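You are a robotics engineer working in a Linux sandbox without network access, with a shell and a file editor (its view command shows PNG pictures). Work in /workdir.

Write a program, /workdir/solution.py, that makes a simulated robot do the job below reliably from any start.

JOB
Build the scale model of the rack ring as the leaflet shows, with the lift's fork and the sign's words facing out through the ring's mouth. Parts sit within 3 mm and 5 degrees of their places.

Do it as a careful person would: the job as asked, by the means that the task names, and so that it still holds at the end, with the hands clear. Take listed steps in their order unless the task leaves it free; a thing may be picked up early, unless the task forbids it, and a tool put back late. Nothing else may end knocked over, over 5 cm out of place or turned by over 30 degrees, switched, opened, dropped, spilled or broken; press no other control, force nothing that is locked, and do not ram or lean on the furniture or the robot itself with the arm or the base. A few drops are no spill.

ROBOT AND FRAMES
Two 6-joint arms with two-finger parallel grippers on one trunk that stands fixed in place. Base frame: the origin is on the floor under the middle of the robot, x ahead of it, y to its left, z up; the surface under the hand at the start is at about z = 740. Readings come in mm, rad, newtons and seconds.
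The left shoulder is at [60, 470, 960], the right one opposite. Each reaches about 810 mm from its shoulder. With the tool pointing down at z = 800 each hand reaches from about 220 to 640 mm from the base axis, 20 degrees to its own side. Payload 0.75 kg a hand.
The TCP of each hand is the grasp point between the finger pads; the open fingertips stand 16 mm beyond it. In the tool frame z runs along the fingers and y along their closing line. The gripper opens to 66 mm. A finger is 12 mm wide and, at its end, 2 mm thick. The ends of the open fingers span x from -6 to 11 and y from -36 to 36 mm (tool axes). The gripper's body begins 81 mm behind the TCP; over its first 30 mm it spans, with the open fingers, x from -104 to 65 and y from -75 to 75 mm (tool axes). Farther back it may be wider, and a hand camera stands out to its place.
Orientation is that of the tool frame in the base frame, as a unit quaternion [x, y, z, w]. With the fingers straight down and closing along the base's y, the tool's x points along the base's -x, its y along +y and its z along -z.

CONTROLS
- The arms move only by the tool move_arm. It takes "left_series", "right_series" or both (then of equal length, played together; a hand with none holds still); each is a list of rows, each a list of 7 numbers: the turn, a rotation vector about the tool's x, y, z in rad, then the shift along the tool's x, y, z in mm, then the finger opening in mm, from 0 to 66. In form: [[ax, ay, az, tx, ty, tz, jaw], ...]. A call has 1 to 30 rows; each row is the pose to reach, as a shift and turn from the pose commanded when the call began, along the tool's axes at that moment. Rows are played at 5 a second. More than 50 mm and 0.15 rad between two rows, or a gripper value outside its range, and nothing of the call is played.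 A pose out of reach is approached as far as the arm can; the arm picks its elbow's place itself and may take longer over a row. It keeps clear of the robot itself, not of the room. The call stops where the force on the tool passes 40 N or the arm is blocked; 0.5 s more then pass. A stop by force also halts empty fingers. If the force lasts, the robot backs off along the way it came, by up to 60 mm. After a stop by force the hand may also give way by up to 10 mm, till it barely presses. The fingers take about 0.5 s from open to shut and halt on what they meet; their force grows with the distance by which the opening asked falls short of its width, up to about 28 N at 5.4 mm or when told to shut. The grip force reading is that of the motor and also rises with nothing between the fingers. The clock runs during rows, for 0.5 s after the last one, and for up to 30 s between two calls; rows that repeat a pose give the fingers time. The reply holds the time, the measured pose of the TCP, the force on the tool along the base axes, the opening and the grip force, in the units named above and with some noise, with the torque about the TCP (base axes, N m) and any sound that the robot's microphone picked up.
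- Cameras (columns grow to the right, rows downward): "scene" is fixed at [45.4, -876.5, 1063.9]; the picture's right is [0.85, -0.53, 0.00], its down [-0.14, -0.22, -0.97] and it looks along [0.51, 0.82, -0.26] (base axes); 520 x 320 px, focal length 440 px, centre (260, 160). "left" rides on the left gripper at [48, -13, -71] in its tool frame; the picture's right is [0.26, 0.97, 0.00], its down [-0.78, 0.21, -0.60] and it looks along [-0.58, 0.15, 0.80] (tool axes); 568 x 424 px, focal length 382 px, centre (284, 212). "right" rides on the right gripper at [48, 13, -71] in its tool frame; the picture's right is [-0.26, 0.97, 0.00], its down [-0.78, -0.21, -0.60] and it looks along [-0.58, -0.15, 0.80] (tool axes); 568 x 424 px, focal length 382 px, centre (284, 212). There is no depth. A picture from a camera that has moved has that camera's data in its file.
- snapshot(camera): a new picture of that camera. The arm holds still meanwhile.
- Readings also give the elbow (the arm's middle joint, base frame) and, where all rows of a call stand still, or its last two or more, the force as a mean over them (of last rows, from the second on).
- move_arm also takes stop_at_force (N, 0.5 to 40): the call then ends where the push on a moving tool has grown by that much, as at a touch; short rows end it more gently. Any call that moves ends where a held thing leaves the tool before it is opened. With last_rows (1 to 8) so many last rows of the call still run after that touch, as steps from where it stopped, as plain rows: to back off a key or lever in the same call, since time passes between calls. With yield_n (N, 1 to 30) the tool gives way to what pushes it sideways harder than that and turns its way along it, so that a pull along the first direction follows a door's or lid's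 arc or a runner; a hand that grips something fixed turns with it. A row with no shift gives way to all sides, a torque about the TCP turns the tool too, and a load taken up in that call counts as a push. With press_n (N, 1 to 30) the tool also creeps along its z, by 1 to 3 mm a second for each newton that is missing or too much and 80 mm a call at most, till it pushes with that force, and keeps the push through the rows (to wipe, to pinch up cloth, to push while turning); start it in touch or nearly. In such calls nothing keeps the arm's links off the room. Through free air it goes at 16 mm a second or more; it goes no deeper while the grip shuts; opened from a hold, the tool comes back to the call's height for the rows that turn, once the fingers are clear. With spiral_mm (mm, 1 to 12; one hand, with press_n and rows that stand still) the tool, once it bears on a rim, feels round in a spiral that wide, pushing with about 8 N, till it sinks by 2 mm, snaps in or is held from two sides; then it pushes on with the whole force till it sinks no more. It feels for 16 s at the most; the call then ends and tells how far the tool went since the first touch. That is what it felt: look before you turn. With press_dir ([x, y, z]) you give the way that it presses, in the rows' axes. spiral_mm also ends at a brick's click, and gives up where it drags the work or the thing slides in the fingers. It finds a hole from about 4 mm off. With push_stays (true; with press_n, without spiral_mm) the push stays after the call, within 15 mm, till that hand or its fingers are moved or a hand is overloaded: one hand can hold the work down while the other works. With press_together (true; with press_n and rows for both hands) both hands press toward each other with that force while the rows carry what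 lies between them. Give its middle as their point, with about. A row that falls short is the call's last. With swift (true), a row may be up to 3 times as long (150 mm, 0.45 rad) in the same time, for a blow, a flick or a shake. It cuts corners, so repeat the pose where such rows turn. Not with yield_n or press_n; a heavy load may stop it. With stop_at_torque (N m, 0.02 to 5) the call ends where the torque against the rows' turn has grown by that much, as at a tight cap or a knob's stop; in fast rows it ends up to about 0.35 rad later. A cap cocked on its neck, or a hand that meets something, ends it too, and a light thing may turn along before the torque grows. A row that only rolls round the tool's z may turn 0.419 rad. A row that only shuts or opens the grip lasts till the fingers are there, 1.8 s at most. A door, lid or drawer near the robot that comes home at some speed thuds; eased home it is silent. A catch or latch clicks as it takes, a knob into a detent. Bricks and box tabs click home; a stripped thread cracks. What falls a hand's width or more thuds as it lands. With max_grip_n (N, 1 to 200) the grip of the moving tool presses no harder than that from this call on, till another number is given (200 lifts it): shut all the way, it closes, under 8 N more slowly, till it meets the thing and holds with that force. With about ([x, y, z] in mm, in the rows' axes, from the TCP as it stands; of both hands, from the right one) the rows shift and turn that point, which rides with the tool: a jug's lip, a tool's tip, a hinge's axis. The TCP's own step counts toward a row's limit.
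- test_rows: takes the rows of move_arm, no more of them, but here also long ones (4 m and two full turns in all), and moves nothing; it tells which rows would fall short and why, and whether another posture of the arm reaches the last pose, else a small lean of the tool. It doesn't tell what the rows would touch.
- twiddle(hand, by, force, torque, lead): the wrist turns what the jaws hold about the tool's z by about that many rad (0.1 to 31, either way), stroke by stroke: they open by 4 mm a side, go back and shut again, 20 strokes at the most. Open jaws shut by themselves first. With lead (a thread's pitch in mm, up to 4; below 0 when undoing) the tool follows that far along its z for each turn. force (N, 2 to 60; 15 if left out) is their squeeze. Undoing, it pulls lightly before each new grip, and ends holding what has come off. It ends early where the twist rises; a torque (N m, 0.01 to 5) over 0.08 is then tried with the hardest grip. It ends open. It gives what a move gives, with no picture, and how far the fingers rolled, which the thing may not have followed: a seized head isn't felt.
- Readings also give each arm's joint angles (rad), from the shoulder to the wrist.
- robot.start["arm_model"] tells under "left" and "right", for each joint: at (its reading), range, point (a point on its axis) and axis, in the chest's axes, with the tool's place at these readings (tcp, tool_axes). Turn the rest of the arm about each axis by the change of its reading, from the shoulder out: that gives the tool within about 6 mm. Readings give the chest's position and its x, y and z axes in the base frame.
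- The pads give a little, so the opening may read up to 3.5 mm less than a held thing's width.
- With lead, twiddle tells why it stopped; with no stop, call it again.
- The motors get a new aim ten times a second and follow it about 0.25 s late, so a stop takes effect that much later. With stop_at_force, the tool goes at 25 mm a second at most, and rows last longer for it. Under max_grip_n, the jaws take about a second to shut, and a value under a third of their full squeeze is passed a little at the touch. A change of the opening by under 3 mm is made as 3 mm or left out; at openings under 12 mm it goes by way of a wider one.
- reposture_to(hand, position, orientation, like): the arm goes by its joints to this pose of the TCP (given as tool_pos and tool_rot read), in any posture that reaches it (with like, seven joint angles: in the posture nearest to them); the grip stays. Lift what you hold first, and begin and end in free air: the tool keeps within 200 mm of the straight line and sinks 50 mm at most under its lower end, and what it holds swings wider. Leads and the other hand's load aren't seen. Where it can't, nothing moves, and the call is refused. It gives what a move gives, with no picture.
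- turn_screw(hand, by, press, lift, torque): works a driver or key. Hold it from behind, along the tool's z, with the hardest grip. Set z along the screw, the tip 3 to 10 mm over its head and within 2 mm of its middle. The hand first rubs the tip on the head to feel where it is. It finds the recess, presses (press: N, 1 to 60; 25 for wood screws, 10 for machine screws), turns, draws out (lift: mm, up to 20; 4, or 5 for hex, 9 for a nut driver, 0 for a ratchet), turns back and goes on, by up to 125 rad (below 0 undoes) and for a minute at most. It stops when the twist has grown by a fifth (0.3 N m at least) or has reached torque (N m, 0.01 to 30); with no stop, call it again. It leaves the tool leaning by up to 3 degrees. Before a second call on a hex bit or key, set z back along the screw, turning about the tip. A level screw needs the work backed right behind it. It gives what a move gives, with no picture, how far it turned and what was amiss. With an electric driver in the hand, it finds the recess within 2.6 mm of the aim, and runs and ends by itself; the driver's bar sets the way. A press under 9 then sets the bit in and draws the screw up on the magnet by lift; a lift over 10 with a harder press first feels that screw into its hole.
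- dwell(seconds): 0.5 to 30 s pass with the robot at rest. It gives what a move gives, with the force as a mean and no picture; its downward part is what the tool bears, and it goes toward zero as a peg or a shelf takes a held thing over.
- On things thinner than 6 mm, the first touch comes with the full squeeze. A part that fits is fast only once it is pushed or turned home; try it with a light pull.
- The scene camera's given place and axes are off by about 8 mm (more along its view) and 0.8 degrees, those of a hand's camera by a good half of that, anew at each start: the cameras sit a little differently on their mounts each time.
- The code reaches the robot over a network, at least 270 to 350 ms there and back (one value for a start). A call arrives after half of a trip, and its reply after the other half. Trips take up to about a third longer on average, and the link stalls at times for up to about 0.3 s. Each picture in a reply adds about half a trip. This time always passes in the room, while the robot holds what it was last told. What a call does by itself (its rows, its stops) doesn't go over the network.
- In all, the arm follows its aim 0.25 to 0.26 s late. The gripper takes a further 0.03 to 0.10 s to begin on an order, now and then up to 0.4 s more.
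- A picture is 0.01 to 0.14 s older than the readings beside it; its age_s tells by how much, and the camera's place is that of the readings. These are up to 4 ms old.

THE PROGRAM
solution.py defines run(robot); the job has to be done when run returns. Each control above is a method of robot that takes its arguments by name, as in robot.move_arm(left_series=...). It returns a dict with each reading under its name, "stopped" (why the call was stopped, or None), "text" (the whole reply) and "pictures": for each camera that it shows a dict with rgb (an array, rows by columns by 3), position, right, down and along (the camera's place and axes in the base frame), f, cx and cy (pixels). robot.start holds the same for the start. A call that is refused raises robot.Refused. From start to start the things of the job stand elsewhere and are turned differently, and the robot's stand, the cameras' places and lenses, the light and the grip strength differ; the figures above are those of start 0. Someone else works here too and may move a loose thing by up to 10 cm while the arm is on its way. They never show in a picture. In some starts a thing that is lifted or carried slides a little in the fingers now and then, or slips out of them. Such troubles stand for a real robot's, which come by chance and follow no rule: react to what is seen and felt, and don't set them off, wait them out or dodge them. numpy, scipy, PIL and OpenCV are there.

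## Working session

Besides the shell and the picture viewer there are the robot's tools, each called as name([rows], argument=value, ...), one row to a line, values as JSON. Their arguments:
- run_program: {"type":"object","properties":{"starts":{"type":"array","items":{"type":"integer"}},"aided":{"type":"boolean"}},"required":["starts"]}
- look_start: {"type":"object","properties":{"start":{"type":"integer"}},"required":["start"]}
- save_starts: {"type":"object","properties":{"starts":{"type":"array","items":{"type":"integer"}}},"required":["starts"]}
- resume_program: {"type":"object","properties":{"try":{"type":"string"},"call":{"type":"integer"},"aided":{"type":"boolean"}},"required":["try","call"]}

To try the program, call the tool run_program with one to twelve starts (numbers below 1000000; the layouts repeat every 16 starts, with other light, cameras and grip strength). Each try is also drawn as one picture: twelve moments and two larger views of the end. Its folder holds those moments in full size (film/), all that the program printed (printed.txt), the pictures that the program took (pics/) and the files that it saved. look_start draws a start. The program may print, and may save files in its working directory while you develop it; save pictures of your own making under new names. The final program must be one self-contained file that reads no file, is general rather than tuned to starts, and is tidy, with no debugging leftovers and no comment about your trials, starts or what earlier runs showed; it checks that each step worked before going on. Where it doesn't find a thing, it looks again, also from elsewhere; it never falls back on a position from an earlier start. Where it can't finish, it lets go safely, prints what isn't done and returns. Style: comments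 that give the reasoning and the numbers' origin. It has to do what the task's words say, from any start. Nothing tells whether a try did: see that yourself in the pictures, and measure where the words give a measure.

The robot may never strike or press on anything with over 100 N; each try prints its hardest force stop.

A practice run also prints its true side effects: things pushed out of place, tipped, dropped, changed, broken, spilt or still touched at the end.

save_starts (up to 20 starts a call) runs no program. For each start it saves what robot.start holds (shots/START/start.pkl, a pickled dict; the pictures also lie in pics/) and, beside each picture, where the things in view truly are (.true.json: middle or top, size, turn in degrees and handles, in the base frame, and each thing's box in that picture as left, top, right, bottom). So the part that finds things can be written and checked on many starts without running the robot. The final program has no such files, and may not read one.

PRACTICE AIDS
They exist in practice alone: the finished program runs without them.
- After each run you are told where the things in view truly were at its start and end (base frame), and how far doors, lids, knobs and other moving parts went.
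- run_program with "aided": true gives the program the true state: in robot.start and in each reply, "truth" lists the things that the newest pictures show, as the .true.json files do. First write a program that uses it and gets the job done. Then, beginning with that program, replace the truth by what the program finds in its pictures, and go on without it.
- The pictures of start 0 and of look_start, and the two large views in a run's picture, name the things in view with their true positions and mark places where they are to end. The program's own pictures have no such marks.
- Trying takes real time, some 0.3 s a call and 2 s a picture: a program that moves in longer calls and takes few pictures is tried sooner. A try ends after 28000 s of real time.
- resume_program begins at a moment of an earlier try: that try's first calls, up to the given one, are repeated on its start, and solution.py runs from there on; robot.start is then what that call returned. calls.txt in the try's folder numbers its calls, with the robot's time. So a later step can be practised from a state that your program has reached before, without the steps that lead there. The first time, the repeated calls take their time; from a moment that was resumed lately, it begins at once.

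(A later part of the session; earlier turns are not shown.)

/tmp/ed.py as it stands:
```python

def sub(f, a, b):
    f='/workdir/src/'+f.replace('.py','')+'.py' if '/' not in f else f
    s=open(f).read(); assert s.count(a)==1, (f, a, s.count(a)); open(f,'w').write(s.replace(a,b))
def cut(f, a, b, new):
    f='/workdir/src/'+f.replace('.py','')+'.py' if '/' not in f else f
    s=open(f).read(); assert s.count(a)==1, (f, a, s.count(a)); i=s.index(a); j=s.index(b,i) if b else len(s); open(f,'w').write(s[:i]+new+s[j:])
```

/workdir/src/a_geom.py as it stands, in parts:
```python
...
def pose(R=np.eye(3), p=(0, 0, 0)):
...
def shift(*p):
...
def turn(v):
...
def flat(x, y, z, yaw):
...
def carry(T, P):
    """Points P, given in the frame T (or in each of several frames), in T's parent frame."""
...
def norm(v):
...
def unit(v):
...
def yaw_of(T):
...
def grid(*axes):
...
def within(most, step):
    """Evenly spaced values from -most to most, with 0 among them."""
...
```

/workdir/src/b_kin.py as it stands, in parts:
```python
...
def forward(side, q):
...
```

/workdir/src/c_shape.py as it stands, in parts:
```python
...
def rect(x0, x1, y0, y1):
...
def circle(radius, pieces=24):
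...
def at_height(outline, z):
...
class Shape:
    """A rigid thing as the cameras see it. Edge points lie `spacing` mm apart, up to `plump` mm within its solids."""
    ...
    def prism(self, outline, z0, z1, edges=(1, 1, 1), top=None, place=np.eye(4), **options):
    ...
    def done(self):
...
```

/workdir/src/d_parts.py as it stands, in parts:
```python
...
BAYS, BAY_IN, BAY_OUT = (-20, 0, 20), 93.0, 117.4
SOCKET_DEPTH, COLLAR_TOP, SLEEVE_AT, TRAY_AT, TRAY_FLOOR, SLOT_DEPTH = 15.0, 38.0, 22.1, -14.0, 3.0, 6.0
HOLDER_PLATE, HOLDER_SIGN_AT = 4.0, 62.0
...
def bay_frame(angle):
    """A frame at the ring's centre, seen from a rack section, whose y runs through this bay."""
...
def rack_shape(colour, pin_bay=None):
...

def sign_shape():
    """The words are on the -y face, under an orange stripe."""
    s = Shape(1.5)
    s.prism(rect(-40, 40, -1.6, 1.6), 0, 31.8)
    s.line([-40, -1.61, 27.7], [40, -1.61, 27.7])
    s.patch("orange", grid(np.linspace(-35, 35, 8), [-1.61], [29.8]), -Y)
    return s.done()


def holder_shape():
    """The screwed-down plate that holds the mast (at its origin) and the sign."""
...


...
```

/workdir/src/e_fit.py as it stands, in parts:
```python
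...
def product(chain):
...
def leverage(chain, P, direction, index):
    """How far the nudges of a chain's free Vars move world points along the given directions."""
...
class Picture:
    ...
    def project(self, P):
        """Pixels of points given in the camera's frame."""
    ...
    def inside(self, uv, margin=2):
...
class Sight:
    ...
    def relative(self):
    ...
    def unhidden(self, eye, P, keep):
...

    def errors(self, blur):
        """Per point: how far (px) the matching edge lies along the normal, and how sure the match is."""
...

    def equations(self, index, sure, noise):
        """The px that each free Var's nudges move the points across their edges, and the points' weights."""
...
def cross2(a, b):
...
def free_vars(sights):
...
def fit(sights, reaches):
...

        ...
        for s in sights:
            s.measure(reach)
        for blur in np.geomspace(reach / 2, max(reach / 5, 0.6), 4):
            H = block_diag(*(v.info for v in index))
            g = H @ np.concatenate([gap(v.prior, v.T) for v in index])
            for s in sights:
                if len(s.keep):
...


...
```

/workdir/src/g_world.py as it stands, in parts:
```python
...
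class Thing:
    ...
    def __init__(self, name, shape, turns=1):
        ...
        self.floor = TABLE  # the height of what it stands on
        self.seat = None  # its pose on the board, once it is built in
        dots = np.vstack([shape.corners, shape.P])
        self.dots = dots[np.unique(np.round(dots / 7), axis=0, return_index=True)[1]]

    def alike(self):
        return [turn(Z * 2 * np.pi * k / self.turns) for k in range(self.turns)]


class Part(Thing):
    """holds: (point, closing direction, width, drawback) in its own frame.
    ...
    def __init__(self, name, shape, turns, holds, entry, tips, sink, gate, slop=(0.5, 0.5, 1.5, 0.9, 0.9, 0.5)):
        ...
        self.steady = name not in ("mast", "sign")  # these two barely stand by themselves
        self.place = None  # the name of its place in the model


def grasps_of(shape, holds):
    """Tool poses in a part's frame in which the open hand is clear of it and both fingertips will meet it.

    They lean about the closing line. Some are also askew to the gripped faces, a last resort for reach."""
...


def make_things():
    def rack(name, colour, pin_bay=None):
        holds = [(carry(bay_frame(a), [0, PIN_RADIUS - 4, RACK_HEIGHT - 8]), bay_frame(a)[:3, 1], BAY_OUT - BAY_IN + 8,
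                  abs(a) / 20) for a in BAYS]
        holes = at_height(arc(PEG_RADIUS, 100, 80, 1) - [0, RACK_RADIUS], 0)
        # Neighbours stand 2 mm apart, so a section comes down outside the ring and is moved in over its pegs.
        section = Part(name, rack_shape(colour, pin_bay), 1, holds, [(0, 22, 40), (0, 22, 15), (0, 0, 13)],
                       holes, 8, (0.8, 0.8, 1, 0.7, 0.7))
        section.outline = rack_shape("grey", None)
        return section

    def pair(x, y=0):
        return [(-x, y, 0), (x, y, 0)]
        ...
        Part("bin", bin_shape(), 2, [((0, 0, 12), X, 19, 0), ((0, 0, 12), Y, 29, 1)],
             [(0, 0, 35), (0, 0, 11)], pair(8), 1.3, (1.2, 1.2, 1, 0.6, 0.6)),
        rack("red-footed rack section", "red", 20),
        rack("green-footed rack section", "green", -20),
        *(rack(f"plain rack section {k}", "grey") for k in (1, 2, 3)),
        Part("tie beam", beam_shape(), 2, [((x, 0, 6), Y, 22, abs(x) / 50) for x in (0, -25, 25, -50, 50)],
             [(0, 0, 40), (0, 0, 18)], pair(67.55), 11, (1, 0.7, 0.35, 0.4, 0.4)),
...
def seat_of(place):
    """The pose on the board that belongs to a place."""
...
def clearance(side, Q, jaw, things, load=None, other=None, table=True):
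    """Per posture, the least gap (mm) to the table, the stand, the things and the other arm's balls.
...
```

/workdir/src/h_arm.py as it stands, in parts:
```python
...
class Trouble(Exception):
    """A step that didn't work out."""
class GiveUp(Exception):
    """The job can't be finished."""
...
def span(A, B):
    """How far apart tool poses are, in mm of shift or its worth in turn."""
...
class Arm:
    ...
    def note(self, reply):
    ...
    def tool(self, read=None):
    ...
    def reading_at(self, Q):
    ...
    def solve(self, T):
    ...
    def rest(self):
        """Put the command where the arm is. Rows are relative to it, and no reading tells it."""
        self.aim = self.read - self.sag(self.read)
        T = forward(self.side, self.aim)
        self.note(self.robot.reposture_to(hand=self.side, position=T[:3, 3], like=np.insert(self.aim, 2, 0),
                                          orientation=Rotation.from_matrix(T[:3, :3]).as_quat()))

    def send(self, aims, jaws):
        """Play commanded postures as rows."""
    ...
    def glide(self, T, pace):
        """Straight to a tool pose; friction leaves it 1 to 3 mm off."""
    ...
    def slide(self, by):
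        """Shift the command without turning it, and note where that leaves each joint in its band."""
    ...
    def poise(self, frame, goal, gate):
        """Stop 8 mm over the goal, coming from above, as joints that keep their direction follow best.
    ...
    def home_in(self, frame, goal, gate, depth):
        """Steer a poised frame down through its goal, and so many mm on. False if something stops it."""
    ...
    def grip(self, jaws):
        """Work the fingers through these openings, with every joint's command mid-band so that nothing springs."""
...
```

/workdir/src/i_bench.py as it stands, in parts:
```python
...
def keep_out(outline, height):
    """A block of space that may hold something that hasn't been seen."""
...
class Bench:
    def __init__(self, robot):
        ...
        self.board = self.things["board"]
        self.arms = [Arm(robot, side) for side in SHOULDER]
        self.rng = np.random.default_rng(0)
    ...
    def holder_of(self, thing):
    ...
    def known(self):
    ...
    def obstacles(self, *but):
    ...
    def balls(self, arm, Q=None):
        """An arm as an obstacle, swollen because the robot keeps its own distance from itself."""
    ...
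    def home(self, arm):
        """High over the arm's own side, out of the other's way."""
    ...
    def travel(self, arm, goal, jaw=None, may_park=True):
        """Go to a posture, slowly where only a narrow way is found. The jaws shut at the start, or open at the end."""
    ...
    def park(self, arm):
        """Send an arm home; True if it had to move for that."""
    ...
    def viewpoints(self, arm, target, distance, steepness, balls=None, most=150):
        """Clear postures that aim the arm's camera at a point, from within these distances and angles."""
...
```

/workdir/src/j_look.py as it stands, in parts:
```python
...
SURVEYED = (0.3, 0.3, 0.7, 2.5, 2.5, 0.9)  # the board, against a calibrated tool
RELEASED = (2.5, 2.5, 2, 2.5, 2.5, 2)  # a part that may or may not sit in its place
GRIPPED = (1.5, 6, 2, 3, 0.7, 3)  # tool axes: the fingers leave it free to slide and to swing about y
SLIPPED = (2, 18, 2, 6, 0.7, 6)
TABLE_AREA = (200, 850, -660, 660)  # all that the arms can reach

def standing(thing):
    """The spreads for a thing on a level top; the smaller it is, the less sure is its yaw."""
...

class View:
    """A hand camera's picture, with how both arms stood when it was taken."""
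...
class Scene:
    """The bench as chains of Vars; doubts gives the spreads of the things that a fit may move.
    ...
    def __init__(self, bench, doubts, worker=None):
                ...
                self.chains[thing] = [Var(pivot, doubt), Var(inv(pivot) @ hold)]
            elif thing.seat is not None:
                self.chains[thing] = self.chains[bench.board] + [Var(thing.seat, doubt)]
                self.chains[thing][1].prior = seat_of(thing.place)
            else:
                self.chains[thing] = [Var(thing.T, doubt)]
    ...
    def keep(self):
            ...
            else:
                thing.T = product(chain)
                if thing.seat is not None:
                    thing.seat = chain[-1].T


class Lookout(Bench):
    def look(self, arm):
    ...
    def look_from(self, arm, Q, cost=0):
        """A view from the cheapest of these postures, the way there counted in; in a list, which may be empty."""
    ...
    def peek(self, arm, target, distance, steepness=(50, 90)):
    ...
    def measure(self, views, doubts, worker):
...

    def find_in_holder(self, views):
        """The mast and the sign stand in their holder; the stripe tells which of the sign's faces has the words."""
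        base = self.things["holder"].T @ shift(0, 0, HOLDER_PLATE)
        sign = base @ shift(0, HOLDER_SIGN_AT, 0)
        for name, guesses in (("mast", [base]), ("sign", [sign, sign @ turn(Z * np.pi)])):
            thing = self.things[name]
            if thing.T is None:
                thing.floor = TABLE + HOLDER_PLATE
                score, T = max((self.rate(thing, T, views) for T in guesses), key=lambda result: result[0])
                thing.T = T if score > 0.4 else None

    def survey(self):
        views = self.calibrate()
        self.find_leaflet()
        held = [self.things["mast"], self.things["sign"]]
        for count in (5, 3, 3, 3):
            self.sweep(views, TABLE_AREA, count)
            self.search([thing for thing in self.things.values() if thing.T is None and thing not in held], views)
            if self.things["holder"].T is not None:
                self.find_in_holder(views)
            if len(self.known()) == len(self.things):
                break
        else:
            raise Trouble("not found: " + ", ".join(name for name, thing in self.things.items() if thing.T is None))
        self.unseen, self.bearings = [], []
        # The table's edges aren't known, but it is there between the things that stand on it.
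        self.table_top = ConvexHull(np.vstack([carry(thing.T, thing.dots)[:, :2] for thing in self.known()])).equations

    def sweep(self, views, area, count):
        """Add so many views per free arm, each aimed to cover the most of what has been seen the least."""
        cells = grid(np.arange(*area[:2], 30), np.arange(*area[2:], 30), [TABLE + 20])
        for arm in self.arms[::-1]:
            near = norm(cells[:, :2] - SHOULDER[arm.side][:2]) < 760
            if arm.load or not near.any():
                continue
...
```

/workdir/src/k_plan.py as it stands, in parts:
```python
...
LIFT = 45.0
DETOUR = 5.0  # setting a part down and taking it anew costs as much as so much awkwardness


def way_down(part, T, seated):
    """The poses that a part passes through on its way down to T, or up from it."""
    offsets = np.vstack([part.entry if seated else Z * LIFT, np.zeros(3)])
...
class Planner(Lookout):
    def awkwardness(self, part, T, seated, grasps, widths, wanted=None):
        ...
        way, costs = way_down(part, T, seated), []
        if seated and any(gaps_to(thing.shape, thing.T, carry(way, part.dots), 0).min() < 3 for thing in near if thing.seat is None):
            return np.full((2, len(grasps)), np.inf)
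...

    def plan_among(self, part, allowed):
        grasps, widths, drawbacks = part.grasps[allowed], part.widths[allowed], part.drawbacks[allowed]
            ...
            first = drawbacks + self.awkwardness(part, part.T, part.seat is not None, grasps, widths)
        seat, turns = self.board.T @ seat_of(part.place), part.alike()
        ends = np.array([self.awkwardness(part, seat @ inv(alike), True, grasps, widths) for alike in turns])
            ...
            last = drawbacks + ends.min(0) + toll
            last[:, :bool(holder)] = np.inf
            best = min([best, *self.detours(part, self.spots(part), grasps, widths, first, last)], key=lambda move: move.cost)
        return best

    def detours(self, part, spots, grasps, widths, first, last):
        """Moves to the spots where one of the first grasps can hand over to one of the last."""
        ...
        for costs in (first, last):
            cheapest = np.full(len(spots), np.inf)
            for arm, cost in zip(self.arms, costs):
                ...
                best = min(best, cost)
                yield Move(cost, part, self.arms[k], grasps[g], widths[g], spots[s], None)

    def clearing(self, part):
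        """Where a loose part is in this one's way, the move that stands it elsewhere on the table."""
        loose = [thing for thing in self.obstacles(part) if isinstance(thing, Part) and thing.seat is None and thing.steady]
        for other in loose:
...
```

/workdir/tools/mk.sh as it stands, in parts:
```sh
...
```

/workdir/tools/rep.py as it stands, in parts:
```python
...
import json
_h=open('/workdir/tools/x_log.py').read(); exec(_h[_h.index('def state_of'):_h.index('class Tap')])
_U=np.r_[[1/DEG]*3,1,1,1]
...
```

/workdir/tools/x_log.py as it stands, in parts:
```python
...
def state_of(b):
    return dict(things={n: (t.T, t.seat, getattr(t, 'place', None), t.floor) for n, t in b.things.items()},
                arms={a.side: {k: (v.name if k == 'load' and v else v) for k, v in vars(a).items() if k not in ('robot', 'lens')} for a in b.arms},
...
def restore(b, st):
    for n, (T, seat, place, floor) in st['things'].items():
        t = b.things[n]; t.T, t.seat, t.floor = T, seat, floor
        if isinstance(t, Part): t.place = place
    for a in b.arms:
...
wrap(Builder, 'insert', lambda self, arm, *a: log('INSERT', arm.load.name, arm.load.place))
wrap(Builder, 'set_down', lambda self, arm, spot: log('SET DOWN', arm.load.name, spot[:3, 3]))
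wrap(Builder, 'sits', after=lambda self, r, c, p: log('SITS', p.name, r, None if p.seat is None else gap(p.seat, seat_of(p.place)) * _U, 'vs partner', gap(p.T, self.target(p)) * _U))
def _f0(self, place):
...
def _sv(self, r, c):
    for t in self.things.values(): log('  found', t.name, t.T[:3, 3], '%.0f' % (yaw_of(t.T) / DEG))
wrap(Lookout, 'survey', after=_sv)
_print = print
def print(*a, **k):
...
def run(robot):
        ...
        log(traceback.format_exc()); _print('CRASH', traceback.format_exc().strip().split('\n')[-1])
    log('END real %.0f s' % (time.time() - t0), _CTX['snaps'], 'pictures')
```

```bash
cd /workdir && cat > /tmp/e2.py <<'EOF'
exec(open('/tmp/ed.py').read())
# ---- edges claimed by another shape
sub('e_fit', '''    def errors(self, blur):''', '''    def leave_to(self, rival):
        """Pass over the edges that another shape accounts for better, like a painted field's round a section's foot."""
        if len(self.keep) and len(rival.keep):
            spots = self.uv[:, None] + self.offset[..., None] * self.normal[:, None]
            far, k = cKDTree(rival.uv).query(spots)
            across = np.abs(((spots - rival.uv[k]) * rival.normal[k]).sum(-1))
            alike = np.abs(cross2(self.normal[:, None], rival.normal[k])) < 0.3
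            self.credit = self.credit * ~(alike & (far < 8) & (across < np.minimum(2, np.abs(self.offset))))

    def errors(self, blur):''')
sub('e_fit', '''            s.measure(reach)
        for blur''', '''            s.measure(reach)
        for s, rival in itertools.permutations(sights, 2):
            if s.picture is rival.picture:
                s.leave_to(rival)
        for blur''')
# ---- sign
cut('d_parts', 'def sign_shape', 'def holder_shape', '''def sign_shape():
    """The words are on the -y face."""
    s = Shape(1.5)
    s.prism(rect(-40, 40, -1.6, 1.6), 0, 31.8)
    return s.done()


''')
sub('d_parts', '-14.0, 3.0, 6.0', '-14.0, 3.0, 6.8')
cut('j_look', '    def find_in_holder', '    def survey', '''    def find_in_holder(self, views):
        """The mast and the sign stand in their holder."""
        for name, y in (("mast", 0), ("sign", HOLDER_SIGN_AT)):
            thing = self.things[name]
            if thing.T is None and self.things["holder"].T is not None:
                thing.floor = TABLE + HOLDER_PLATE
                score, T = self.rate(thing, self.things["holder"].T @ shift(0, y, HOLDER_PLATE), views)
                thing.T = T if score > 0.4 else None

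    def read_sign(self):
        """Look which face has the words, and turn the sign's pose round if need be. True if it was right."""
        sign = self.things["sign"]
        for arm in [arm for arm in self.arms if not arm.load] * 3:
            Q = self.viewpoints(arm, carry(sign.T, sign.shape.centre), (140, 280), (15, 55))
            square_on = np.abs((forward(arm.side, Q) @ arm.mount)[:, :3, 2] @ sign.T[:3, 1])
            for view in self.look_from(arm, Q[square_on > 0.45], -3 * square_on[square_on > 0.45]):
                if self.measure([view], {sign: RELEASED}, arm):
                    continue
                for sight in Scene(self, {}).sights([view], [sign]):
                    M, picture = sight.relative(), view.picture
                    eye = inv(M)[:3, 3]
                    P = grid(within(32, 1), [1.62 * np.sign(eye[1])], np.arange(11, 23, 2))
                    uv = picture.project(carry(M, P))
                    at = tuple(np.rint(uv[sight.unhidden(eye, P, np.flatnonzero(picture.inside(uv)))]).astype(int).T[::-1])
                    if len(at[0]) > len(P) / 2:
                        # Over the letters brightness changes by 0.07 to 0.2 of itself per pixel, on the back by under 0.02.
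                        change = np.median(np.hypot(picture.gx, picture.gy)[at][:, 0]) - picture.grain
                        right = (change > 0.04 * np.percentile(picture.rgb[at].mean(1), 85)) == (eye[1] < 0)
                        if not right:
                            sign.move_to(sign.T @ turn(Z * np.pi))
                        return right
        raise Trouble("the sign couldn't be read")

''')
sub('j_look', '''            if self.things["holder"].T is not None:
                self.find_in_holder(views)
''', '''            self.find_in_holder(views)
''')
sub('j_look', '''            elif thing.seat is not None:
                self.chains[thing] = self.chains[bench.board] + [Var(thing.seat, doubt)]
                self.chains[thing][1].prior = seat_of(thing.place)
''', '''            elif thing.base:
                self.chains[thing] = self.chains[thing.base] + [Var(thing.seat, doubt)]
                if thing in bench.filled.values():
                    self.chains[thing][-1].prior = inv(seat_of(thing.base.place)) @ seat_of(thing.place)
''')
sub('j_look', '''                thing.T = product(chain)
                if thing.seat is not None:
                    thing.seat = chain[-1].T
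''', '''                thing.move_to(product(chain))
''')
sub('j_look', '''RELEASED = (2.5, 2.5, 2, 2.5, 2.5, 2)  # a part that may or may not sit in its place
GRIPPED = (1.5, 6, 2, 3, 0.7, 3)  # tool axes: the fingers leave it free to slide and to swing about y
SLIPPED = (2, 18, 2, 6, 0.7, 6)
''', '''RELEASED = (1, 1, 2, 1.5, 1.5, 2)  # a part that may or may not sit in its place
# A load, in the tool's axes. The fingers leave it free to slide and to swing about y; as they close it may also twist.
HELD = (0.5, 6, 0.8, 3, 0.4, 3)
GRIPPED = (2.5, 6, 2.5, 3, 0.7, 3)
SLIPPED = (2, 18, 2, 6, 0.7, 6)
''')
# ---- things on things
sub('g_world', '''        self.seat = None  # its pose on the board, once it is built in
''', '''        self.place = "board" if name == "board" else None  # the name of its place in the model
        self.base = self.seat = None  # once it is built in: what carries it, and its pose on that
''')
sub('g_world', '''        self.place = None  # the name of its place in the model
''', '')
sub('g_world', '''    def alike(self):''', '''    def move_to(self, T):
        self.T, self.seat = T, inv(self.base.T) @ T if self.base else None

    def alike(self):''')
sub('g_world', '''def make_things():
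    def rack(name, colour, pin_bay=None):
        holds = [(carry(bay_frame(a), [0, PIN_RADIUS - 4, RACK_HEIGHT - 8]), bay_frame(a)[:3, 1], BAY_OUT - BAY_IN + 8,
                  abs(a) / 20) for a in BAYS]
        holes = at_height(arc(PEG_RADIUS, 100, 80, 1) - [0, RACK_RADIUS], 0)
        # Neighbours stand 2 mm apart, so a section comes down outside the ring and is moved in over its pegs.
        section = Part(name, rack_shape(colour, pin_bay), 1, holds, [(0, 22, 40), (0, 22, 15), (0, 0, 13)],
                       holes, 8, (0.8, 0.8, 1, 0.7, 0.7))
        section.outline = rack_shape("grey", None)
        return section

''', '''class Section(Part):
    """A rack section. It is held across a bay, by the bin that juts out under the cap and by the rail behind that.

    The fingertips end 4 mm under this rail, since a tip at its height slips behind it and stays hooked."""

    def __init__(self, name, colour, pin_bay=None):
        holds = [(carry(bay_frame(a), [0, PIN_RADIUS - 3.5, RACK_HEIGHT - 13]), bay_frame(a)[:3, 1], BAY_OUT - BAY_IN + 7,
                  abs(a) / 20) for a in BAYS]
        holes = at_height(arc(PEG_RADIUS, 100, 80, 1) - [0, RACK_RADIUS], 0)
        # Neighbours stand 2 mm apart, so a section comes down outside the ring and is moved in over its pegs.
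        super().__init__(name, rack_shape(colour, pin_bay), 1, holds, [(0, 22, 40), (0, 22, 15), (0, 0, 13)],
                         holes, 8, (0.8, 0.8, 1, 0.7, 0.7))
        self.outline = rack_shape("grey", None)

    def ways_to_close(self, grasp, width):
        """A bay without that bin is held by its cap, with the fingertips 4 mm over the rail."""
        outward = unit((carry(grasp, PINCH) + [0, RACK_RADIUS, 0]) * [1, 1, 0])
        return [(grasp, width), (shift(3.5 * outward + 9.5 * Z) @ grasp, width - 7)]


def make_things():
''')
sub('g_world', '''

def grasps_of(''', '''
    def ways_to_close(self, grasp, width):
        """The grasps to try in turn, till the fingers feel the width that goes with one."""
        return [(grasp, width)]


def grasps_of(''')
sub('g_world', 'rack("red-footed', 'Section("red-footed')
sub('g_world', 'rack("green-footed', 'Section("green-footed')
sub('g_world', '*(rack(f"plain', '*(Section(f"plain')
sub('i_bench', '''        self.arms = [Arm''', '''        self.filled = {"board": self.board}  # place: the part that has been put there
        self.arms = [Arm''')
sub('h_arm', '''        self.aim = self.read - self.sag(self.read)
        T = forward(self.side, self.aim)
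        self.note(self.robot.reposture_to(hand=self.side, position=T[:3, 3], like=np.insert(self.aim, 2, 0),
                                          orientation=Rotation.from_matrix(T[:3, :3]).as_quat()))
''', '''        aim = self.read - self.sag(self.read)
        T = forward(self.side, aim)
        self.note(self.robot.reposture_to(hand=self.side, position=T[:3, 3], like=np.insert(aim, 2, 0),
                                          orientation=Rotation.from_matrix(T[:3, :3]).as_quat()))
        self.aim = aim
''')
# ---- planner
sub('k_plan', 'for thing in near if thing.seat is None)', 'for thing in near if not thing.base)')
sub('k_plan', 'isinstance(thing, Part) and thing.seat is None and', 'isinstance(thing, Part) and not thing.base and')
cut('k_plan', '    def plan_among', '        seat, turns = ', '''    def choices(self, part, allowed):
        """Grasps, their widths and drawbacks, and per arm the cost of beginning with each. A present hold comes first."""
        grasps, widths, drawbacks = part.grasps[allowed], part.widths[allowed], part.drawbacks[allowed]
        holder = self.holder_of(part)
        if not holder:
            return grasps, widths, drawbacks, drawbacks + self.awkwardness(part, part.T, bool(part.base), grasps, widths)
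        first = np.full((2, len(grasps) + 1), np.inf)
        first[self.arms.index(holder), 0] = 0
        return np.r_[[inv(holder.hold)], grasps], np.r_[holder.span, widths], np.r_[0, drawbacks], first

    def plan_among(self, part, allowed):
        grasps, widths, drawbacks, first = self.choices(part, allowed)
''')
sub('k_plan', 'last[:, :bool(holder)] = np.inf', 'last[:, :bool(self.holder_of(part))] = np.inf')
cut('k_plan', '    def clearing(', 'Move = ', '''    def aside(self, part, spots):
        """The move that stands a part on one of these spots, where it can be taken again."""
        grasps, widths, drawbacks, first = self.choices(part, part.drawbacks < ASKEW)
        return cheapest(self.detours(part, spots, grasps, widths, first, np.tile(drawbacks, (2, 1))))

    def clearing(self, part):
        """Where a loose part is in this one's way, the move that stands it elsewhere on the table."""
        loose = [thing for thing in self.obstacles(part) if isinstance(thing, Part) and not thing.base and thing.steady]
        for other in loose:
            T, other.T = other.T, None
            move = self.plan(part)
            other.T = T
            if np.isfinite(move.cost):
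                poses = np.array([part.T, self.board.T @ seat_of(part.place) if move.spot is None else move.spot])
                taken = np.vstack([carry(poses, part.dots).reshape(-1, 3), carry(poses[0] @ move.grasp, np.outer(range(-400, 0, 20), Z))])
                spots = self.spots(other)
                yield self.aside(other, spots[(spots[:, 2, 3] == TABLE) & (cKDTree(taken[:, :2]).query(spots[:, :2, 3])[0] > 170)])


''')
cut('k_plan', '\nMove = ', None, '')
sub('k_plan', '''def way_down(''', '''def cheapest(moves):
    return min(moves, key=lambda move: move.cost, default=Move(np.inf))


def way_down(''')
sub('k_plan', '''awkwardness


def cheapest''', '''awkwardness
Move = collections.namedtuple("Move", "cost part arm grasp width spot alike", defaults=[None] * 6)


def cheapest''')
sub('k_plan', 'min([best, *self.detours(part, self.spots(part), grasps, widths, first, last)], key=lambda move: move.cost)', 'cheapest([best, *self.detours(part, self.spots(part), grasps, widths, first, last)])')
s=open('/workdir/src/k_plan.py').read()
a=s.index('    def detours'); b=s.index('    def aside')
s=s[:a]+s[a:b].replace('cheapest','least').replace(', spots[s], None)', ', spots[s])')+s[b:]
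open('/workdir/src/k_plan.py','w').write(s.rstrip('\n')+'\n\n\n')
EOF
python /tmp/e2.py && cat > src/l_build.py <<'EOF'
# ======================================================================================
# Taking parts and putting them in their places
# ======================================================================================

GRASP_GATE = (2, 2, 2, 1.2, 1.2)
# Where a part comes down on the rim time after time, its aim is shifted by so many gates' widths.
FEELING_ROUND = ((0, 0), (0, 0), (0, 0), (0, 1.5), (0, -1.5), (1.5, 0), (-1.5, 0), (0, 3), (0, -3))


class Builder(Planner):
    def __init__(self, robot):
        super().__init__(robot)
        self.suspects = []  # built-in things that a look has put in doubt
        self.sign_read = False

    def make_room(self, arm, poses):
        """Park the other arm if it is near these tool poses."""
        other = self.other(arm)
        if clearance(arm.side, arm.solve(poses), OPEN, [], other=self.balls(other), table=False).min() < MARGIN:
            self.park(other)

    # ---- Taking

    def pick(self, move):
        part, arm, width = move.part, move.arm, move.width
        expected, seated = part.T, bool(part.base)

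        def sighted(grasp):
            if self.measure([self.look(arm)], {part: released(part) if seated else standing(part)}, arm):
                self.lose(part)
            if part.T is None or span(part.T @ grasp, expected @ grasp) > 25:
                raise Trouble(f"the {part.name} isn't where it was")
            return part.T @ grasp

        start = part.T @ move.grasp @ shift(-BACK_OFF * Z)
        self.make_room(arm, np.r_[way_down(part, part.T, seated) @ move.grasp, [start]])
        self.travel(arm, arm.solve(start), width + SPARE)
        try:
            arm.glide(shift(5 * Z) @ sighted(move.grasp) @ shift(-24 * Z), 10)
            for grasp, width in part.ways_to_close(move.grasp, move.width):
                aim = shift(PINCH), sighted(grasp) @ shift(PINCH), GRASP_GATE
                arm.poise(*aim)
                if not arm.home_in(*aim, 0):
                    raise Trouble(f"the fingers didn't get round the {part.name}")
                arm.grip([width + 6, width, width - 6, 0, 0])
                if max(width - 4.5, 0.7) < arm.width < width + 4:  # the pads give by up to 3.5 mm
                    break
                arm.grip([width, move.width + SPARE, move.width + SPARE])
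            else:
                raise Trouble(f"the fingers didn't close on the {part.name}")
        except Trouble:
            self.let_go(arm, width)
            raise
        hold = inv(arm.tool()) @ part.T
        arm.hold = shift(-Y * (hold @ grasp)[1, 3]) @ hold  # the fingers have centred it
        arm.load, arm.span, part.base = part, width, None
        for T in way_down(part, arm.tool() @ arm.hold, seated)[-2::-1]:
            arm.glide(T @ inv(arm.hold), 9)
        self.inspect(arm, [arm], {}, GRIPPED)

    def inspect(self, arm, cameras, doubts, hold=HELD):
        """See how the load lies in the fingers now, and where these other things are."""
        part = arm.load
        for doubt in (hold, SLIPPED):
            views = [self.look(camera) for camera in cameras]
            if arm.width < 0.7:
                raise Trouble(f"the {part.name} has slipped out of the hand")
            amiss = self.measure(views, {**doubts, part: doubt}, arm)
            if not amiss:
                return
        self.suspects = [thing for thing in amiss if thing is not part]
        raise Trouble("not as expected: " + ", ".join(thing.name for thing in amiss))

    def let_go(self, arm, width):
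        arm.load = None
        if arm.jaw < width:
            arm.grip([max(width - 3, 3), width + 3, width + SPARE, width + SPARE])
        arm.glide(arm.tool() @ shift(-BACK_OFF * Z), 12)

    # ---- Putting

    def seats(self, part):
        """A part's seat as the partner of each of its two tips gives it, standing as it truly does."""
        return [self.filled[name].T @ inv(seat_of(name)) @ seat_of(part.place) for name in (STEPS[part.place] * 2)[:2]]

    def target(self, part, height=0.0):
        """The upright pose, so far above its seat, in which a part's two tips are in line with its partners."""
        depth, up = min(height, part.sink), self.board.T[:3, 2]
        tips = np.array([carry(seat, tip + depth * Z) for seat, tip in zip(self.seats(part), part.tips)]) + (height - depth) * Z
        across = unit(np.cross(up, tips[1] - tips[0]))
        R = np.c_[np.cross(across, up), across, up]
        return pose(R, tips.mean(0) - R @ part.tips.mean(0))

    def partners(self, part):
        return [self.filled[name] for name in STEPS[part.place] if name != "board"]

    def post_observer(self, arm, poses, doubts):
        """Bring the other hand's camera to where it will best show the held part against its partner."""
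        part, observer = arm.load, self.other(arm)
        way = arm.solve(np.r_[poses @ inv(arm.hold), [poses[-1] @ inv(arm.hold) @ shift(-BACK_OFF * Z)]])
        for distance in ((140, 300), (300, 450)):
            Q = self.viewpoints(observer, carry(poses[-2], part.tips.mean(0)), distance, (10, 60), self.balls(arm, way), most=30)
            errors = []
            for q in Q:
                views = [View(self.arms, a, a.lens) for a in (arm, observer)]
                for view in views:
                    view.reads = {arm: arm.reading_at(way[-3]), observer: observer.reading_at(q)}
                errors.append(self.foreseen_error(part, views, {**doubts, part: GRIPPED}))
            if self.look_from(observer, Q, 12 * np.array(errors)):
                return [observer]
        return []

    def foreseen_error(self, part, views, doubts):
        """How far (mm) such views would leave the part's tips in doubt against its partner."""
        scene = Scene(self, doubts)
        sights = scene.sights(views, doubts)
        index = free_vars(sights)
        H = block_diag(*(var.info for var in index))
        for s in sights:
            J, w = s.equations(index, 1.0, 0.6)
            H += J.T @ (w[:, None] * J)
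        chain = scene.chain(part, views[0])
        tips, axes = np.repeat(carry(product(chain), part.tips), 3, 0), np.tile(np.diag([1, 1, 0.5]), (2, 1))
        L = leverage(chain, tips, axes, index) - leverage(scene.chains[self.filled[STEPS[part.place][0]]], tips, axes, index)
        return np.sqrt(np.trace(L @ np.linalg.solve(H, L.T)) / 2)

    def lower(self, arm, target):
        """Feel the load down its line, target(height), till it bears. Returns the height at which it does."""
        part, owed, wound = arm.load, 0.0, np.zeros(2)

        def standing_at():
            tips = carry(part.T, part.tips.mean(0))
            above = tips[2] - carry(target(0), part.tips.mean(0))[2]
            return above, (carry(target(above), part.tips.mean(0)) - tips)[:2]

        height, miss = standing_at()
        for _ in range(40):
            # Its partner guides it, so a small miss is one of the estimate, and one that lasts isn't fought.
            step, aside = np.clip(height, 2, 5), unit(miss) * max(norm(miss) - 0.5, 0) * (norm(wound) < 4)
            arm.slide([*aside, -step])
            before, (height, miss) = (height, miss), standing_at()
            wound += aside - before[1] + miss
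            owed = 0 if before[0] - height > max(0.5 * step, 0.7) else owed + step - before[0] + height
            if owed > (TOUCH if height < 2.5 else 2 * TOUCH) or height < -4:
                break
        return height

    def set_down(self, move):
        part, arm, spot = move.part, move.arm, move.spot
        if spot is None:
            raise Trouble("there is nowhere to set a part down")
        poses = way_down(part, spot, False)
        self.make_room(arm, poses @ inv(arm.hold))
        self.travel(arm, arm.solve(poses[0] @ inv(arm.hold)))
        self.inspect(arm, [arm], {self.board: SURVEYED})
        arm.glide(shift(8 * Z) @ spot @ inv(arm.hold), 10)
        self.lower(arm, lambda height: shift(height * Z) @ spot)
        part.floor, part.T = spot[2, 3], flat(*part.T[:2, 3], spot[2, 3], yaw_of(part.T))
        self.let_go(arm, arm.span)

    def insert(self, arm, alike):
        part = arm.load
        arm.hold = arm.hold @ alike
        partners = self.partners(part)
        doubts = {self.board: SURVEYED, **{partner: partner.slop for partner in partners}}
        poses = way_down(part, self.board.T @ seat_of(part.place), True)
        self.make_room(arm, poses @ inv(arm.hold))
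        self.travel(arm, arm.solve(poses[0] @ inv(arm.hold)))
        self.inspect(arm, [arm], {self.board: SURVEYED})
        cameras = self.post_observer(arm, poses, doubts) + [arm]
        inspect = functools.partial(self.inspect, arm, cameras, doubts)
        inspect()
        try:
            self.mate(arm, inspect)
        except Trouble:
            if arm.width > 0.7:
                arm.glide(shift(Z * (poses[0, 2, 3] - part.T[2, 3])) @ arm.tool(), 6)
            raise
        self.filled[part.place], part.base = part, partners[0] if len(partners) == 1 else self.board
        part.move_to(part.T)
        self.suspects = partners + [part]
        self.let_go(arm, arm.span)
        if not self.verdict(self.suspects, [self.look(camera) for camera in cameras]):
            self.suspects = []

    def mate(self, arm, inspect):
        """Line the load up over its partners by sight, and feel it home."""
        part, target = arm.load, functools.partial(self.target, arm.load)
        middle = shift(part.tips.mean(0))
        for offset in part.entry[1:]:
            arm.glide(target(offset[2]) @ shift(*offset[:2], 0) @ inv(arm.hold), 8)
        inspect()
        for aside in FEELING_ROUND:
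            def aim():
                return arm.hold @ middle, target(part.sink) @ middle @ shift(*(aside * part.gate[3:]), 0), part.gate

            for _ in range(2):
                arm.poise(*aim())
                inspect()
                if np.abs(arm.misses(*aim())[1][:3]).max() < 1.3:
                    break
            if part.name == "bin":  # pressing on the tray would tip the mast, so it is let go just above its floor
                if arm.home_in(*aim(), 0) or arm.misses(*aim())[2] < 1:
                    return
            elif arm.home_in(*aim(), 2.5) and self.lower(arm, target) < 2.5:
                return
        raise Trouble(f"the {part.name} wouldn't go in")

    # ---- Checking

    def sits(self, part):
        """Whether a part is home on its partners. One that has caught on something stands 4 mm or more too high."""
        seats = self.seats(part)
        misses = np.array([carry(inv(seat) @ part.T, tip) - tip for seat, tip in zip(seats, part.tips)])
        return misses[:, 2].max() < 2 and norm(misses).max() < 3 and norm(gap(part.T, seats[0])[:3]) < 4.5 * DEG

    def verdict(self, things, views):
        """Those of the built-in things that these views don't show in their places."""
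        parts = [thing for thing in things if thing is not self.board]
        doubts = {self.board: SURVEYED, **{part: released(part) for part in parts}}
        return self.measure(views, doubts, views[-1].arm) or [part for part in parts if not self.sits(part)]

    def review(self, things):
        """Look at built-in things from new sides. Those that are wrong every time are taken off the books."""
        wrong, middle = [self.board, *things], np.mean([carry(thing.T, thing.shape.centre) for thing in things], 0)
        for _ in range(3):
            views = [view for arm in self.arms if not arm.load for view in self.peek(arm, middle, (150, 280), (25, 70))]
            wrong = [thing for thing in self.verdict(things, views) if thing in wrong] if views else wrong
            if not wrong:
                return
        parts = [part for part in wrong if part is not self.board]
        if not parts:
            self.lose(self.board)
        for part in parts[::-1]:
            if not any(part.place in STEPS.get(place, ()) for place in self.filled):
                print(f"The {part.name} isn't in its place.")
                del self.filled[part.place]

    def lose(self, thing):
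        """Forget a thing's pose, and that of all that it carries. It may have been moved by 10 cm."""
        was, height = carry(thing.T, thing.shape.centre), thing.shape.corners[:, 2].max() + DECK
        thing.T = thing.base = None
        for other in self.known():
            if other.base and other.base.T is None:
                other.T, height = None, 150
        self.lost[thing] = was, keep_out(circle(100 + thing.shape.radius, 12) + was[:2], height)
        self.sign_read &= thing.name != "sign"

    def find_lost(self):
        """Search round the last known spot of each lost thing, and then ever farther."""
        for thing, (was, _) in list(self.lost.items()):
            views = []
            for reach in (130, 170, 300, 1000):
                area = np.clip(was[[0, 0, 1, 1]] + reach * np.array([-1, 1, -1, 1]), *np.reshape(TABLE_AREA, (2, 2)).repeat(2, 0).T)
                self.sweep(views, area, 2 if reach < 200 else 4)
                self.find_in_holder(views)
                for floor in (TABLE, TABLE + DECK):
                    if thing.T is None:
                        thing.floor = floor
                        self.search([thing], views, area + thing.shape.radius * np.array([-1, 1, -1, 1]))
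                if thing.T is not None:
                    del self.lost[thing]
                    break
            else:
                raise GiveUp(f"the {thing.name} wasn't found")
        for thing in self.things.values():
            if thing.base:
                thing.T = thing.base.T @ thing.seat

    # ---- The job

    def choose(self, place):
        """The next move for a place; the plain sections are alike, so it takes the one that is easiest to bring."""
        parts = [part for part in self.things.values() if isinstance(part, Part)]
        if not any(part.place == place for part in parts):
            name = "plain" if place in ("right", "back", "left") else place
            moves = []
            for part in [part for part in parts if part.place is None and part.name.startswith(name)]:
                part.place = place
                moves.append(self.plan(part))
                part.place = None
            cheapest(moves).part.place = place
        part = next(part for part in parts if part.place == place)
        move = self.plan(part)
        if move.cost == np.inf and not self.holder_of(part):
            move = cheapest(self.clearing(part))
        if move.cost == np.inf:
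            raise Trouble(f"no grasp brings the {part.name} to its place")
        return move

    def advance(self, place):
        """Make one move toward filling a place."""
        self.empty_hands(but=place)
        if place == "sign" and not self.sign_read:
            self.read_sign()
            self.sign_read = True
        move = self.choose(place)
        if not self.holder_of(move.part):
            self.pick(move)
            move = self.plan(move.part) if move.part.place == place else move
        if move.spot is not None:
            self.set_down(move)
        elif np.isfinite(move.cost):
            self.insert(move.arm, move.alike)

    def empty_hands(self, but="none"):
        for part in [arm.load for arm in self.arms if arm.load and arm.load.place != but]:
            self.set_down(self.aside(part, self.spots(part)))

    def take_stock(self):
        """Make sure of whatever has been lost or is in doubt."""
        for arm in self.arms:
            if arm.load and arm.width < 0.7:
                self.lose(arm.load)
                arm.load = None
        self.find_lost()
        if self.suspects:
            self.review(self.suspects)
            self.suspects = []
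            self.find_lost()

    def approve(self):
        """Go over the finished model once more, as later work may have disturbed earlier work."""
        for places in (("mast", "fork", "bin"), ("right", "back", "left"), ("red", "green", "tie beam", "sign")):
            self.review([self.filled[place] for place in places])
        if "sign" in self.filled and not self.read_sign():
            del self.filled["sign"]

    def missing(self):
        return [place for place in STEPS if place not in self.filled]

    def build(self):
        tries, troubles = collections.Counter(), 0
        while True:
            tries[len(self.missing())] += 1
            if max(tries.values()) > 14:
                raise GiveUp("it took too many tries")
            try:
                self.take_stock()
                if troubles % 4 == 3:  # the hold may be what is wrong
                    self.empty_hands()
                if self.missing():
                    self.advance(self.missing()[0])
                else:
                    self.approve()
                    if not self.missing():
                        return
                troubles = 0
            except (Trouble, self.robot.Refused) as trouble:
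                print(f"Trouble: {trouble}.")
                troubles += 1

    def retire(self):
        """Set down whatever is still held, and take the hands away."""
        for step in [self.empty_hands] * 3 + [functools.partial(self.park, arm) for arm in self.arms * 2]:
            try:
                step()
            except (Trouble, self.robot.Refused) as trouble:
                print(f"Trouble: {trouble}.")


def run(robot):
    builder = Builder(robot)
    try:
        builder.survey()
        builder.build()
        print("The model is built.")
    except (Trouble, GiveUp, robot.Refused) as reason:
        print(f"Gave up: {reason}. Not done: {', '.join(builder.missing()) or 'the last check'}.")
    builder.retire()

EOF
python - <<'EOF'
exec(open('/tmp/ed.py').read())
sub('j_look','''class View:''','''def released(part):
    return np.maximum(part.slop, RELEASED)


class View:''')
sub('g_world','''pair(8), 1.3, (1.2, 1.2, 1, 0.6, 0.6))''','''pair(8), 1.3, (1.2, 1.2, 1, 0.6, 0.6), (2, 2, 2, 1.5, 1.5, 1))''')
p='/workdir/tools/x_log.py'
sub(p,"(t.T, t.seat, getattr(t, 'place', None), t.floor)","(t.T, t.seat, t.place, t.floor, t.base and t.base.name)")
sub(p,'''    for n, (T, seat, place, floor) in st['things'].items():
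        t = b.things[n]; t.T, t.seat, t.floor = T, seat, floor
''','''    for n, (T, seat, place, floor, *base) in st['things'].items():
        t = b.things[n]; t.T, t.seat, t.floor = T, seat, floor
        t.base = (base[0] and b.things[base[0]]) if base else b.board if seat is not None else None
''')
sub(p,"lambda self, arm, spot: log('SET DOWN', arm.load.name, spot[:3, 3])","lambda self, m: log('SET DOWN', m.part and m.part.name, None if m.spot is None else m.spot[:3, 3])")
sub(p,"None if p.seat is None else gap(p.seat, seat_of(p.place)) * _U, 'vs partner', gap(p.T, self.target(p)) * _U)","gap(inv(self.board.T) @ p.T, seat_of(p.place)) * _U)")
sub(p,"_print = print","""_SENT = []
wrap(Arm, 'send', lambda self, *a: self.trail.copy(), lambda self, r, c, aims, jaws: _SENT.append((_CTX['calls'], self.side, 'creep' if _CTX.get('in') else len(aims), self.aim, self.read, self.bias.copy(), c, self.load and self.load.name)))
wrap(Lookout, 'look', after=lambda self, r, c, arm: _SENT.extend((_CTX['calls'], a.side, 'look', a.aim, a.read, a.bias.copy(), a.trail, a.load and a.load.name) for a in self.arms))
wrap(Lookout, 'read_sign', after=lambda self, r, c: log('READ SIGN', r, '%.0f' % (yaw_of(self.things['sign'].T) / DEG)))
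_print = print""")
sub(p,"    log('END real","    pickle.dump(_SENT, open('sent.pkl', 'wb'))\n    log('END real")
sub('/workdir/tools/x_log.py',"log('  found', t.name","t.T is None or log('  found', t.name")
EOF
tools/mk.sh tools/x_log.py; export OMP_NUM_THREADS=1 OPENBLAS_NUM_THREADS=1; python -m pyflakes solution.py 2>/dev/null | head; cat tools/dev.py | head -30; cat > /tmp/t33.py <<'EOF'
exec(open('/workdir/tools/rep.py').read())
def go(run,n,mod):
    b,views,doubts,w=replay(run,n); t=list(doubts)[-1]; old=t.T; doubts[t]=mod(t)
    am=b.measure(views,doubts,w)
    ss=Scene(b,doubts,w).sights(views,doubts)
    return (gap(inv(b.board.T)@t.T,seat_of(t.place)) if t.base else gap(t.T,old))*_U, [x.name for x in am]
for run,ns in (('026_start4',(46,47,48,49)),('026_start3',(82,83,84,85,86))):
    for n in ns: print(run,n,*go(run,n,lambda t:HELD))
for run,ns in (('026_start4',(64,65,74,91)),('026_start13',(57,58)),('026_start6',(56,)),('026_start3',(88,))):
    for n in ns: print(run,n,*go(run,n,released))
EOF
python /tmp/t33.py
```

```text
import glob,pickle,sys,os
_ns=globals()
for _f in sorted(glob.glob('/workdir/src/*.py')):
    exec(compile(open(_f).read(),_f,'exec'),_ns)
np.set_printoptions(precision=2,suppress=True,linewidth=200)
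def load(f): return pickle.load(open(f,'rb'))
def draw(sights,scale=2,img=None,crop=None):
    p=sights[0].picture
    im=cv2.resize(p.rgb,None,fx=scale,fy=scale,interpolation=cv2.INTER_CUBIC) if img is None else img
    for s in sights:
        s.measure(3)
        if not len(s.keep): continue
        miss,sure=s.errors(0.9)
        for uv,k,w in zip(s.uv,sure,s.weight):
            c=(0,255,0) if k>0.5 else (255,0,0)
            cv2.circle(im,tuple((((uv+0.5)*scale-0.5)*16).astype(int)),16 if scale>1.5 else 8,c,-1,cv2.LINE_AA,4)
    if crop:
        uv=np.vstack([s.uv for s in sights[:1]]); c=(uv.min(0)+uv.max(0))/2*scale if len(uv) else np.array([284,212])*scale
        im=cv2.getRectSubPix(im,(crop,crop),tuple(c))
    return im
def sheet(ims,cols,name='view/a.png'):
    ims=list(ims)
    while len(ims)%cols: ims.append(ims[0]*0)
    cv2.imwrite('/workdir/'+name,np.vstack([np.hstack(ims[i:i+cols]) for i in range(0,len(ims),cols)])[...,::-1])
def true_pose(t): return flat(t['centre'][0],t['centre'][1],t['foot_top_z'][0],t['yaw']*DEG)
026_start4 46 [-0.33 -0.05 -0.14  0.02 -0.61  0.32] []
026_start4 47 [ 0.02  0.02 -0.05 -0.06  0.04  0.  ] []
026_start4 48 [-1.25 -0.17  0.03  0.34 -2.44  0.21] []
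026_start4 49 [-0.56  1.56 -0.18 -2.98 -1.09  0.06] []
026_start3 82 [-0.63  0.64  0.11 -0.96 -1.15  0.16] []
026_start3 83 [-1.47 -0.98  0.53  1.98 -2.85 -0.53] []
026_start3 84 [ 0.09 -0.1   0.07  0.14  0.16 -0.09] []
026_start3 85 [ 0.01 -0.    0.04  0.    0.03 -0.01] []
026_start3 86 [ 0.05 -0.03  0.18  0.1   0.12 -0.06] []
026_start4 64 [ 0.04 -0.11 -0.09  0.69  0.2   0.23] []
026_start4 65 [ 0.12 -0.   -0.19  0.48  0.3   0.28] []
026_start4 74 [ 0.09  0.17 -0.02 -0.29  0.45  0.44] []
026_start4 91 [ 0.21  0.1  -0.07 -0.32  0.08 -0.05] []
026_start13 57 [-0.11 -0.09  0.34  0.04  0.13  0.22] []
026_start13 58 [ 0.27 -0.08  0.21 -0.27  0.54  0.37] []
026_start6 56 [0.   0.01 0.43 0.06 0.3  0.21] []
026_start3 88 [ 0.79  2.37 -0.06 -5.69 -3.94 -2.07] ['green-footed rack section']
```

```bash
cd /workdir && export OMP_NUM_THREADS=1 OPENBLAS_NUM_THREADS=1 && grep -n -E " m(7[89]|8[0-4]) |PICK green" runs/026_start3/log.txt | cut -c1-200 | head; python - <<'EOF'
exec(open('/workdir/tools/rep.py').read())
show('026_start3',[80,81,82,84],scale=1.2)
EOF
```

```text
659:[786 1149s] m78  board 139/0.60 87/0.82 [-0.02  0.03  0.01 -0.21  0.27 -0.45] | red-foot 176/0.56 150/0.77 [ 0.04 -0.15 -0.06 -0.45  0.69 -0.29]
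662:[786 1149s] PICK green-footed rack section right cost 1.1 lean 15 at [ 568.48 -317.03  739.65] spot None
664:[789 1157s] m79  green-fo 185/0.84 [ 0.22 -0.28  0.1   0.68 -0.07 -0.16]
666:[792 1160s] m80  green-fo 228/0.83 [-0.1   0.07 -0.07 -0.18 -0.14  0.22]
678:[803 1174s] m81  green-fo 149/0.59 [ 3.68 -2.77  0.01  2.11  7.96 -1.52]
681:[807 1186s] m82  green-fo 141/0.59 [-1.04  0.99  0.12 -1.61 -1.86  0.24]
682:[809 1188s] m83  board 58/0.75 [ 0.2  -0.02 -0.03  0.63  1.33  0.07] | green-fo 135/0.57 [-1.51 -0.93  0.55  1.9  -2.89 -0.43]
685:[813 1194s] m84  board 39/0.80 [-0.12  0.16  0.17  0.09  0.11  1.01] | green-fo 138/0.56 [ 0.08 -0.06  0.03  0.09  0.14 -0.07]
772:[897 1306s] PICK green-footed rack section left cost 0.0 lean 8 at [381.18  25.61 752.6 ] spot None
```

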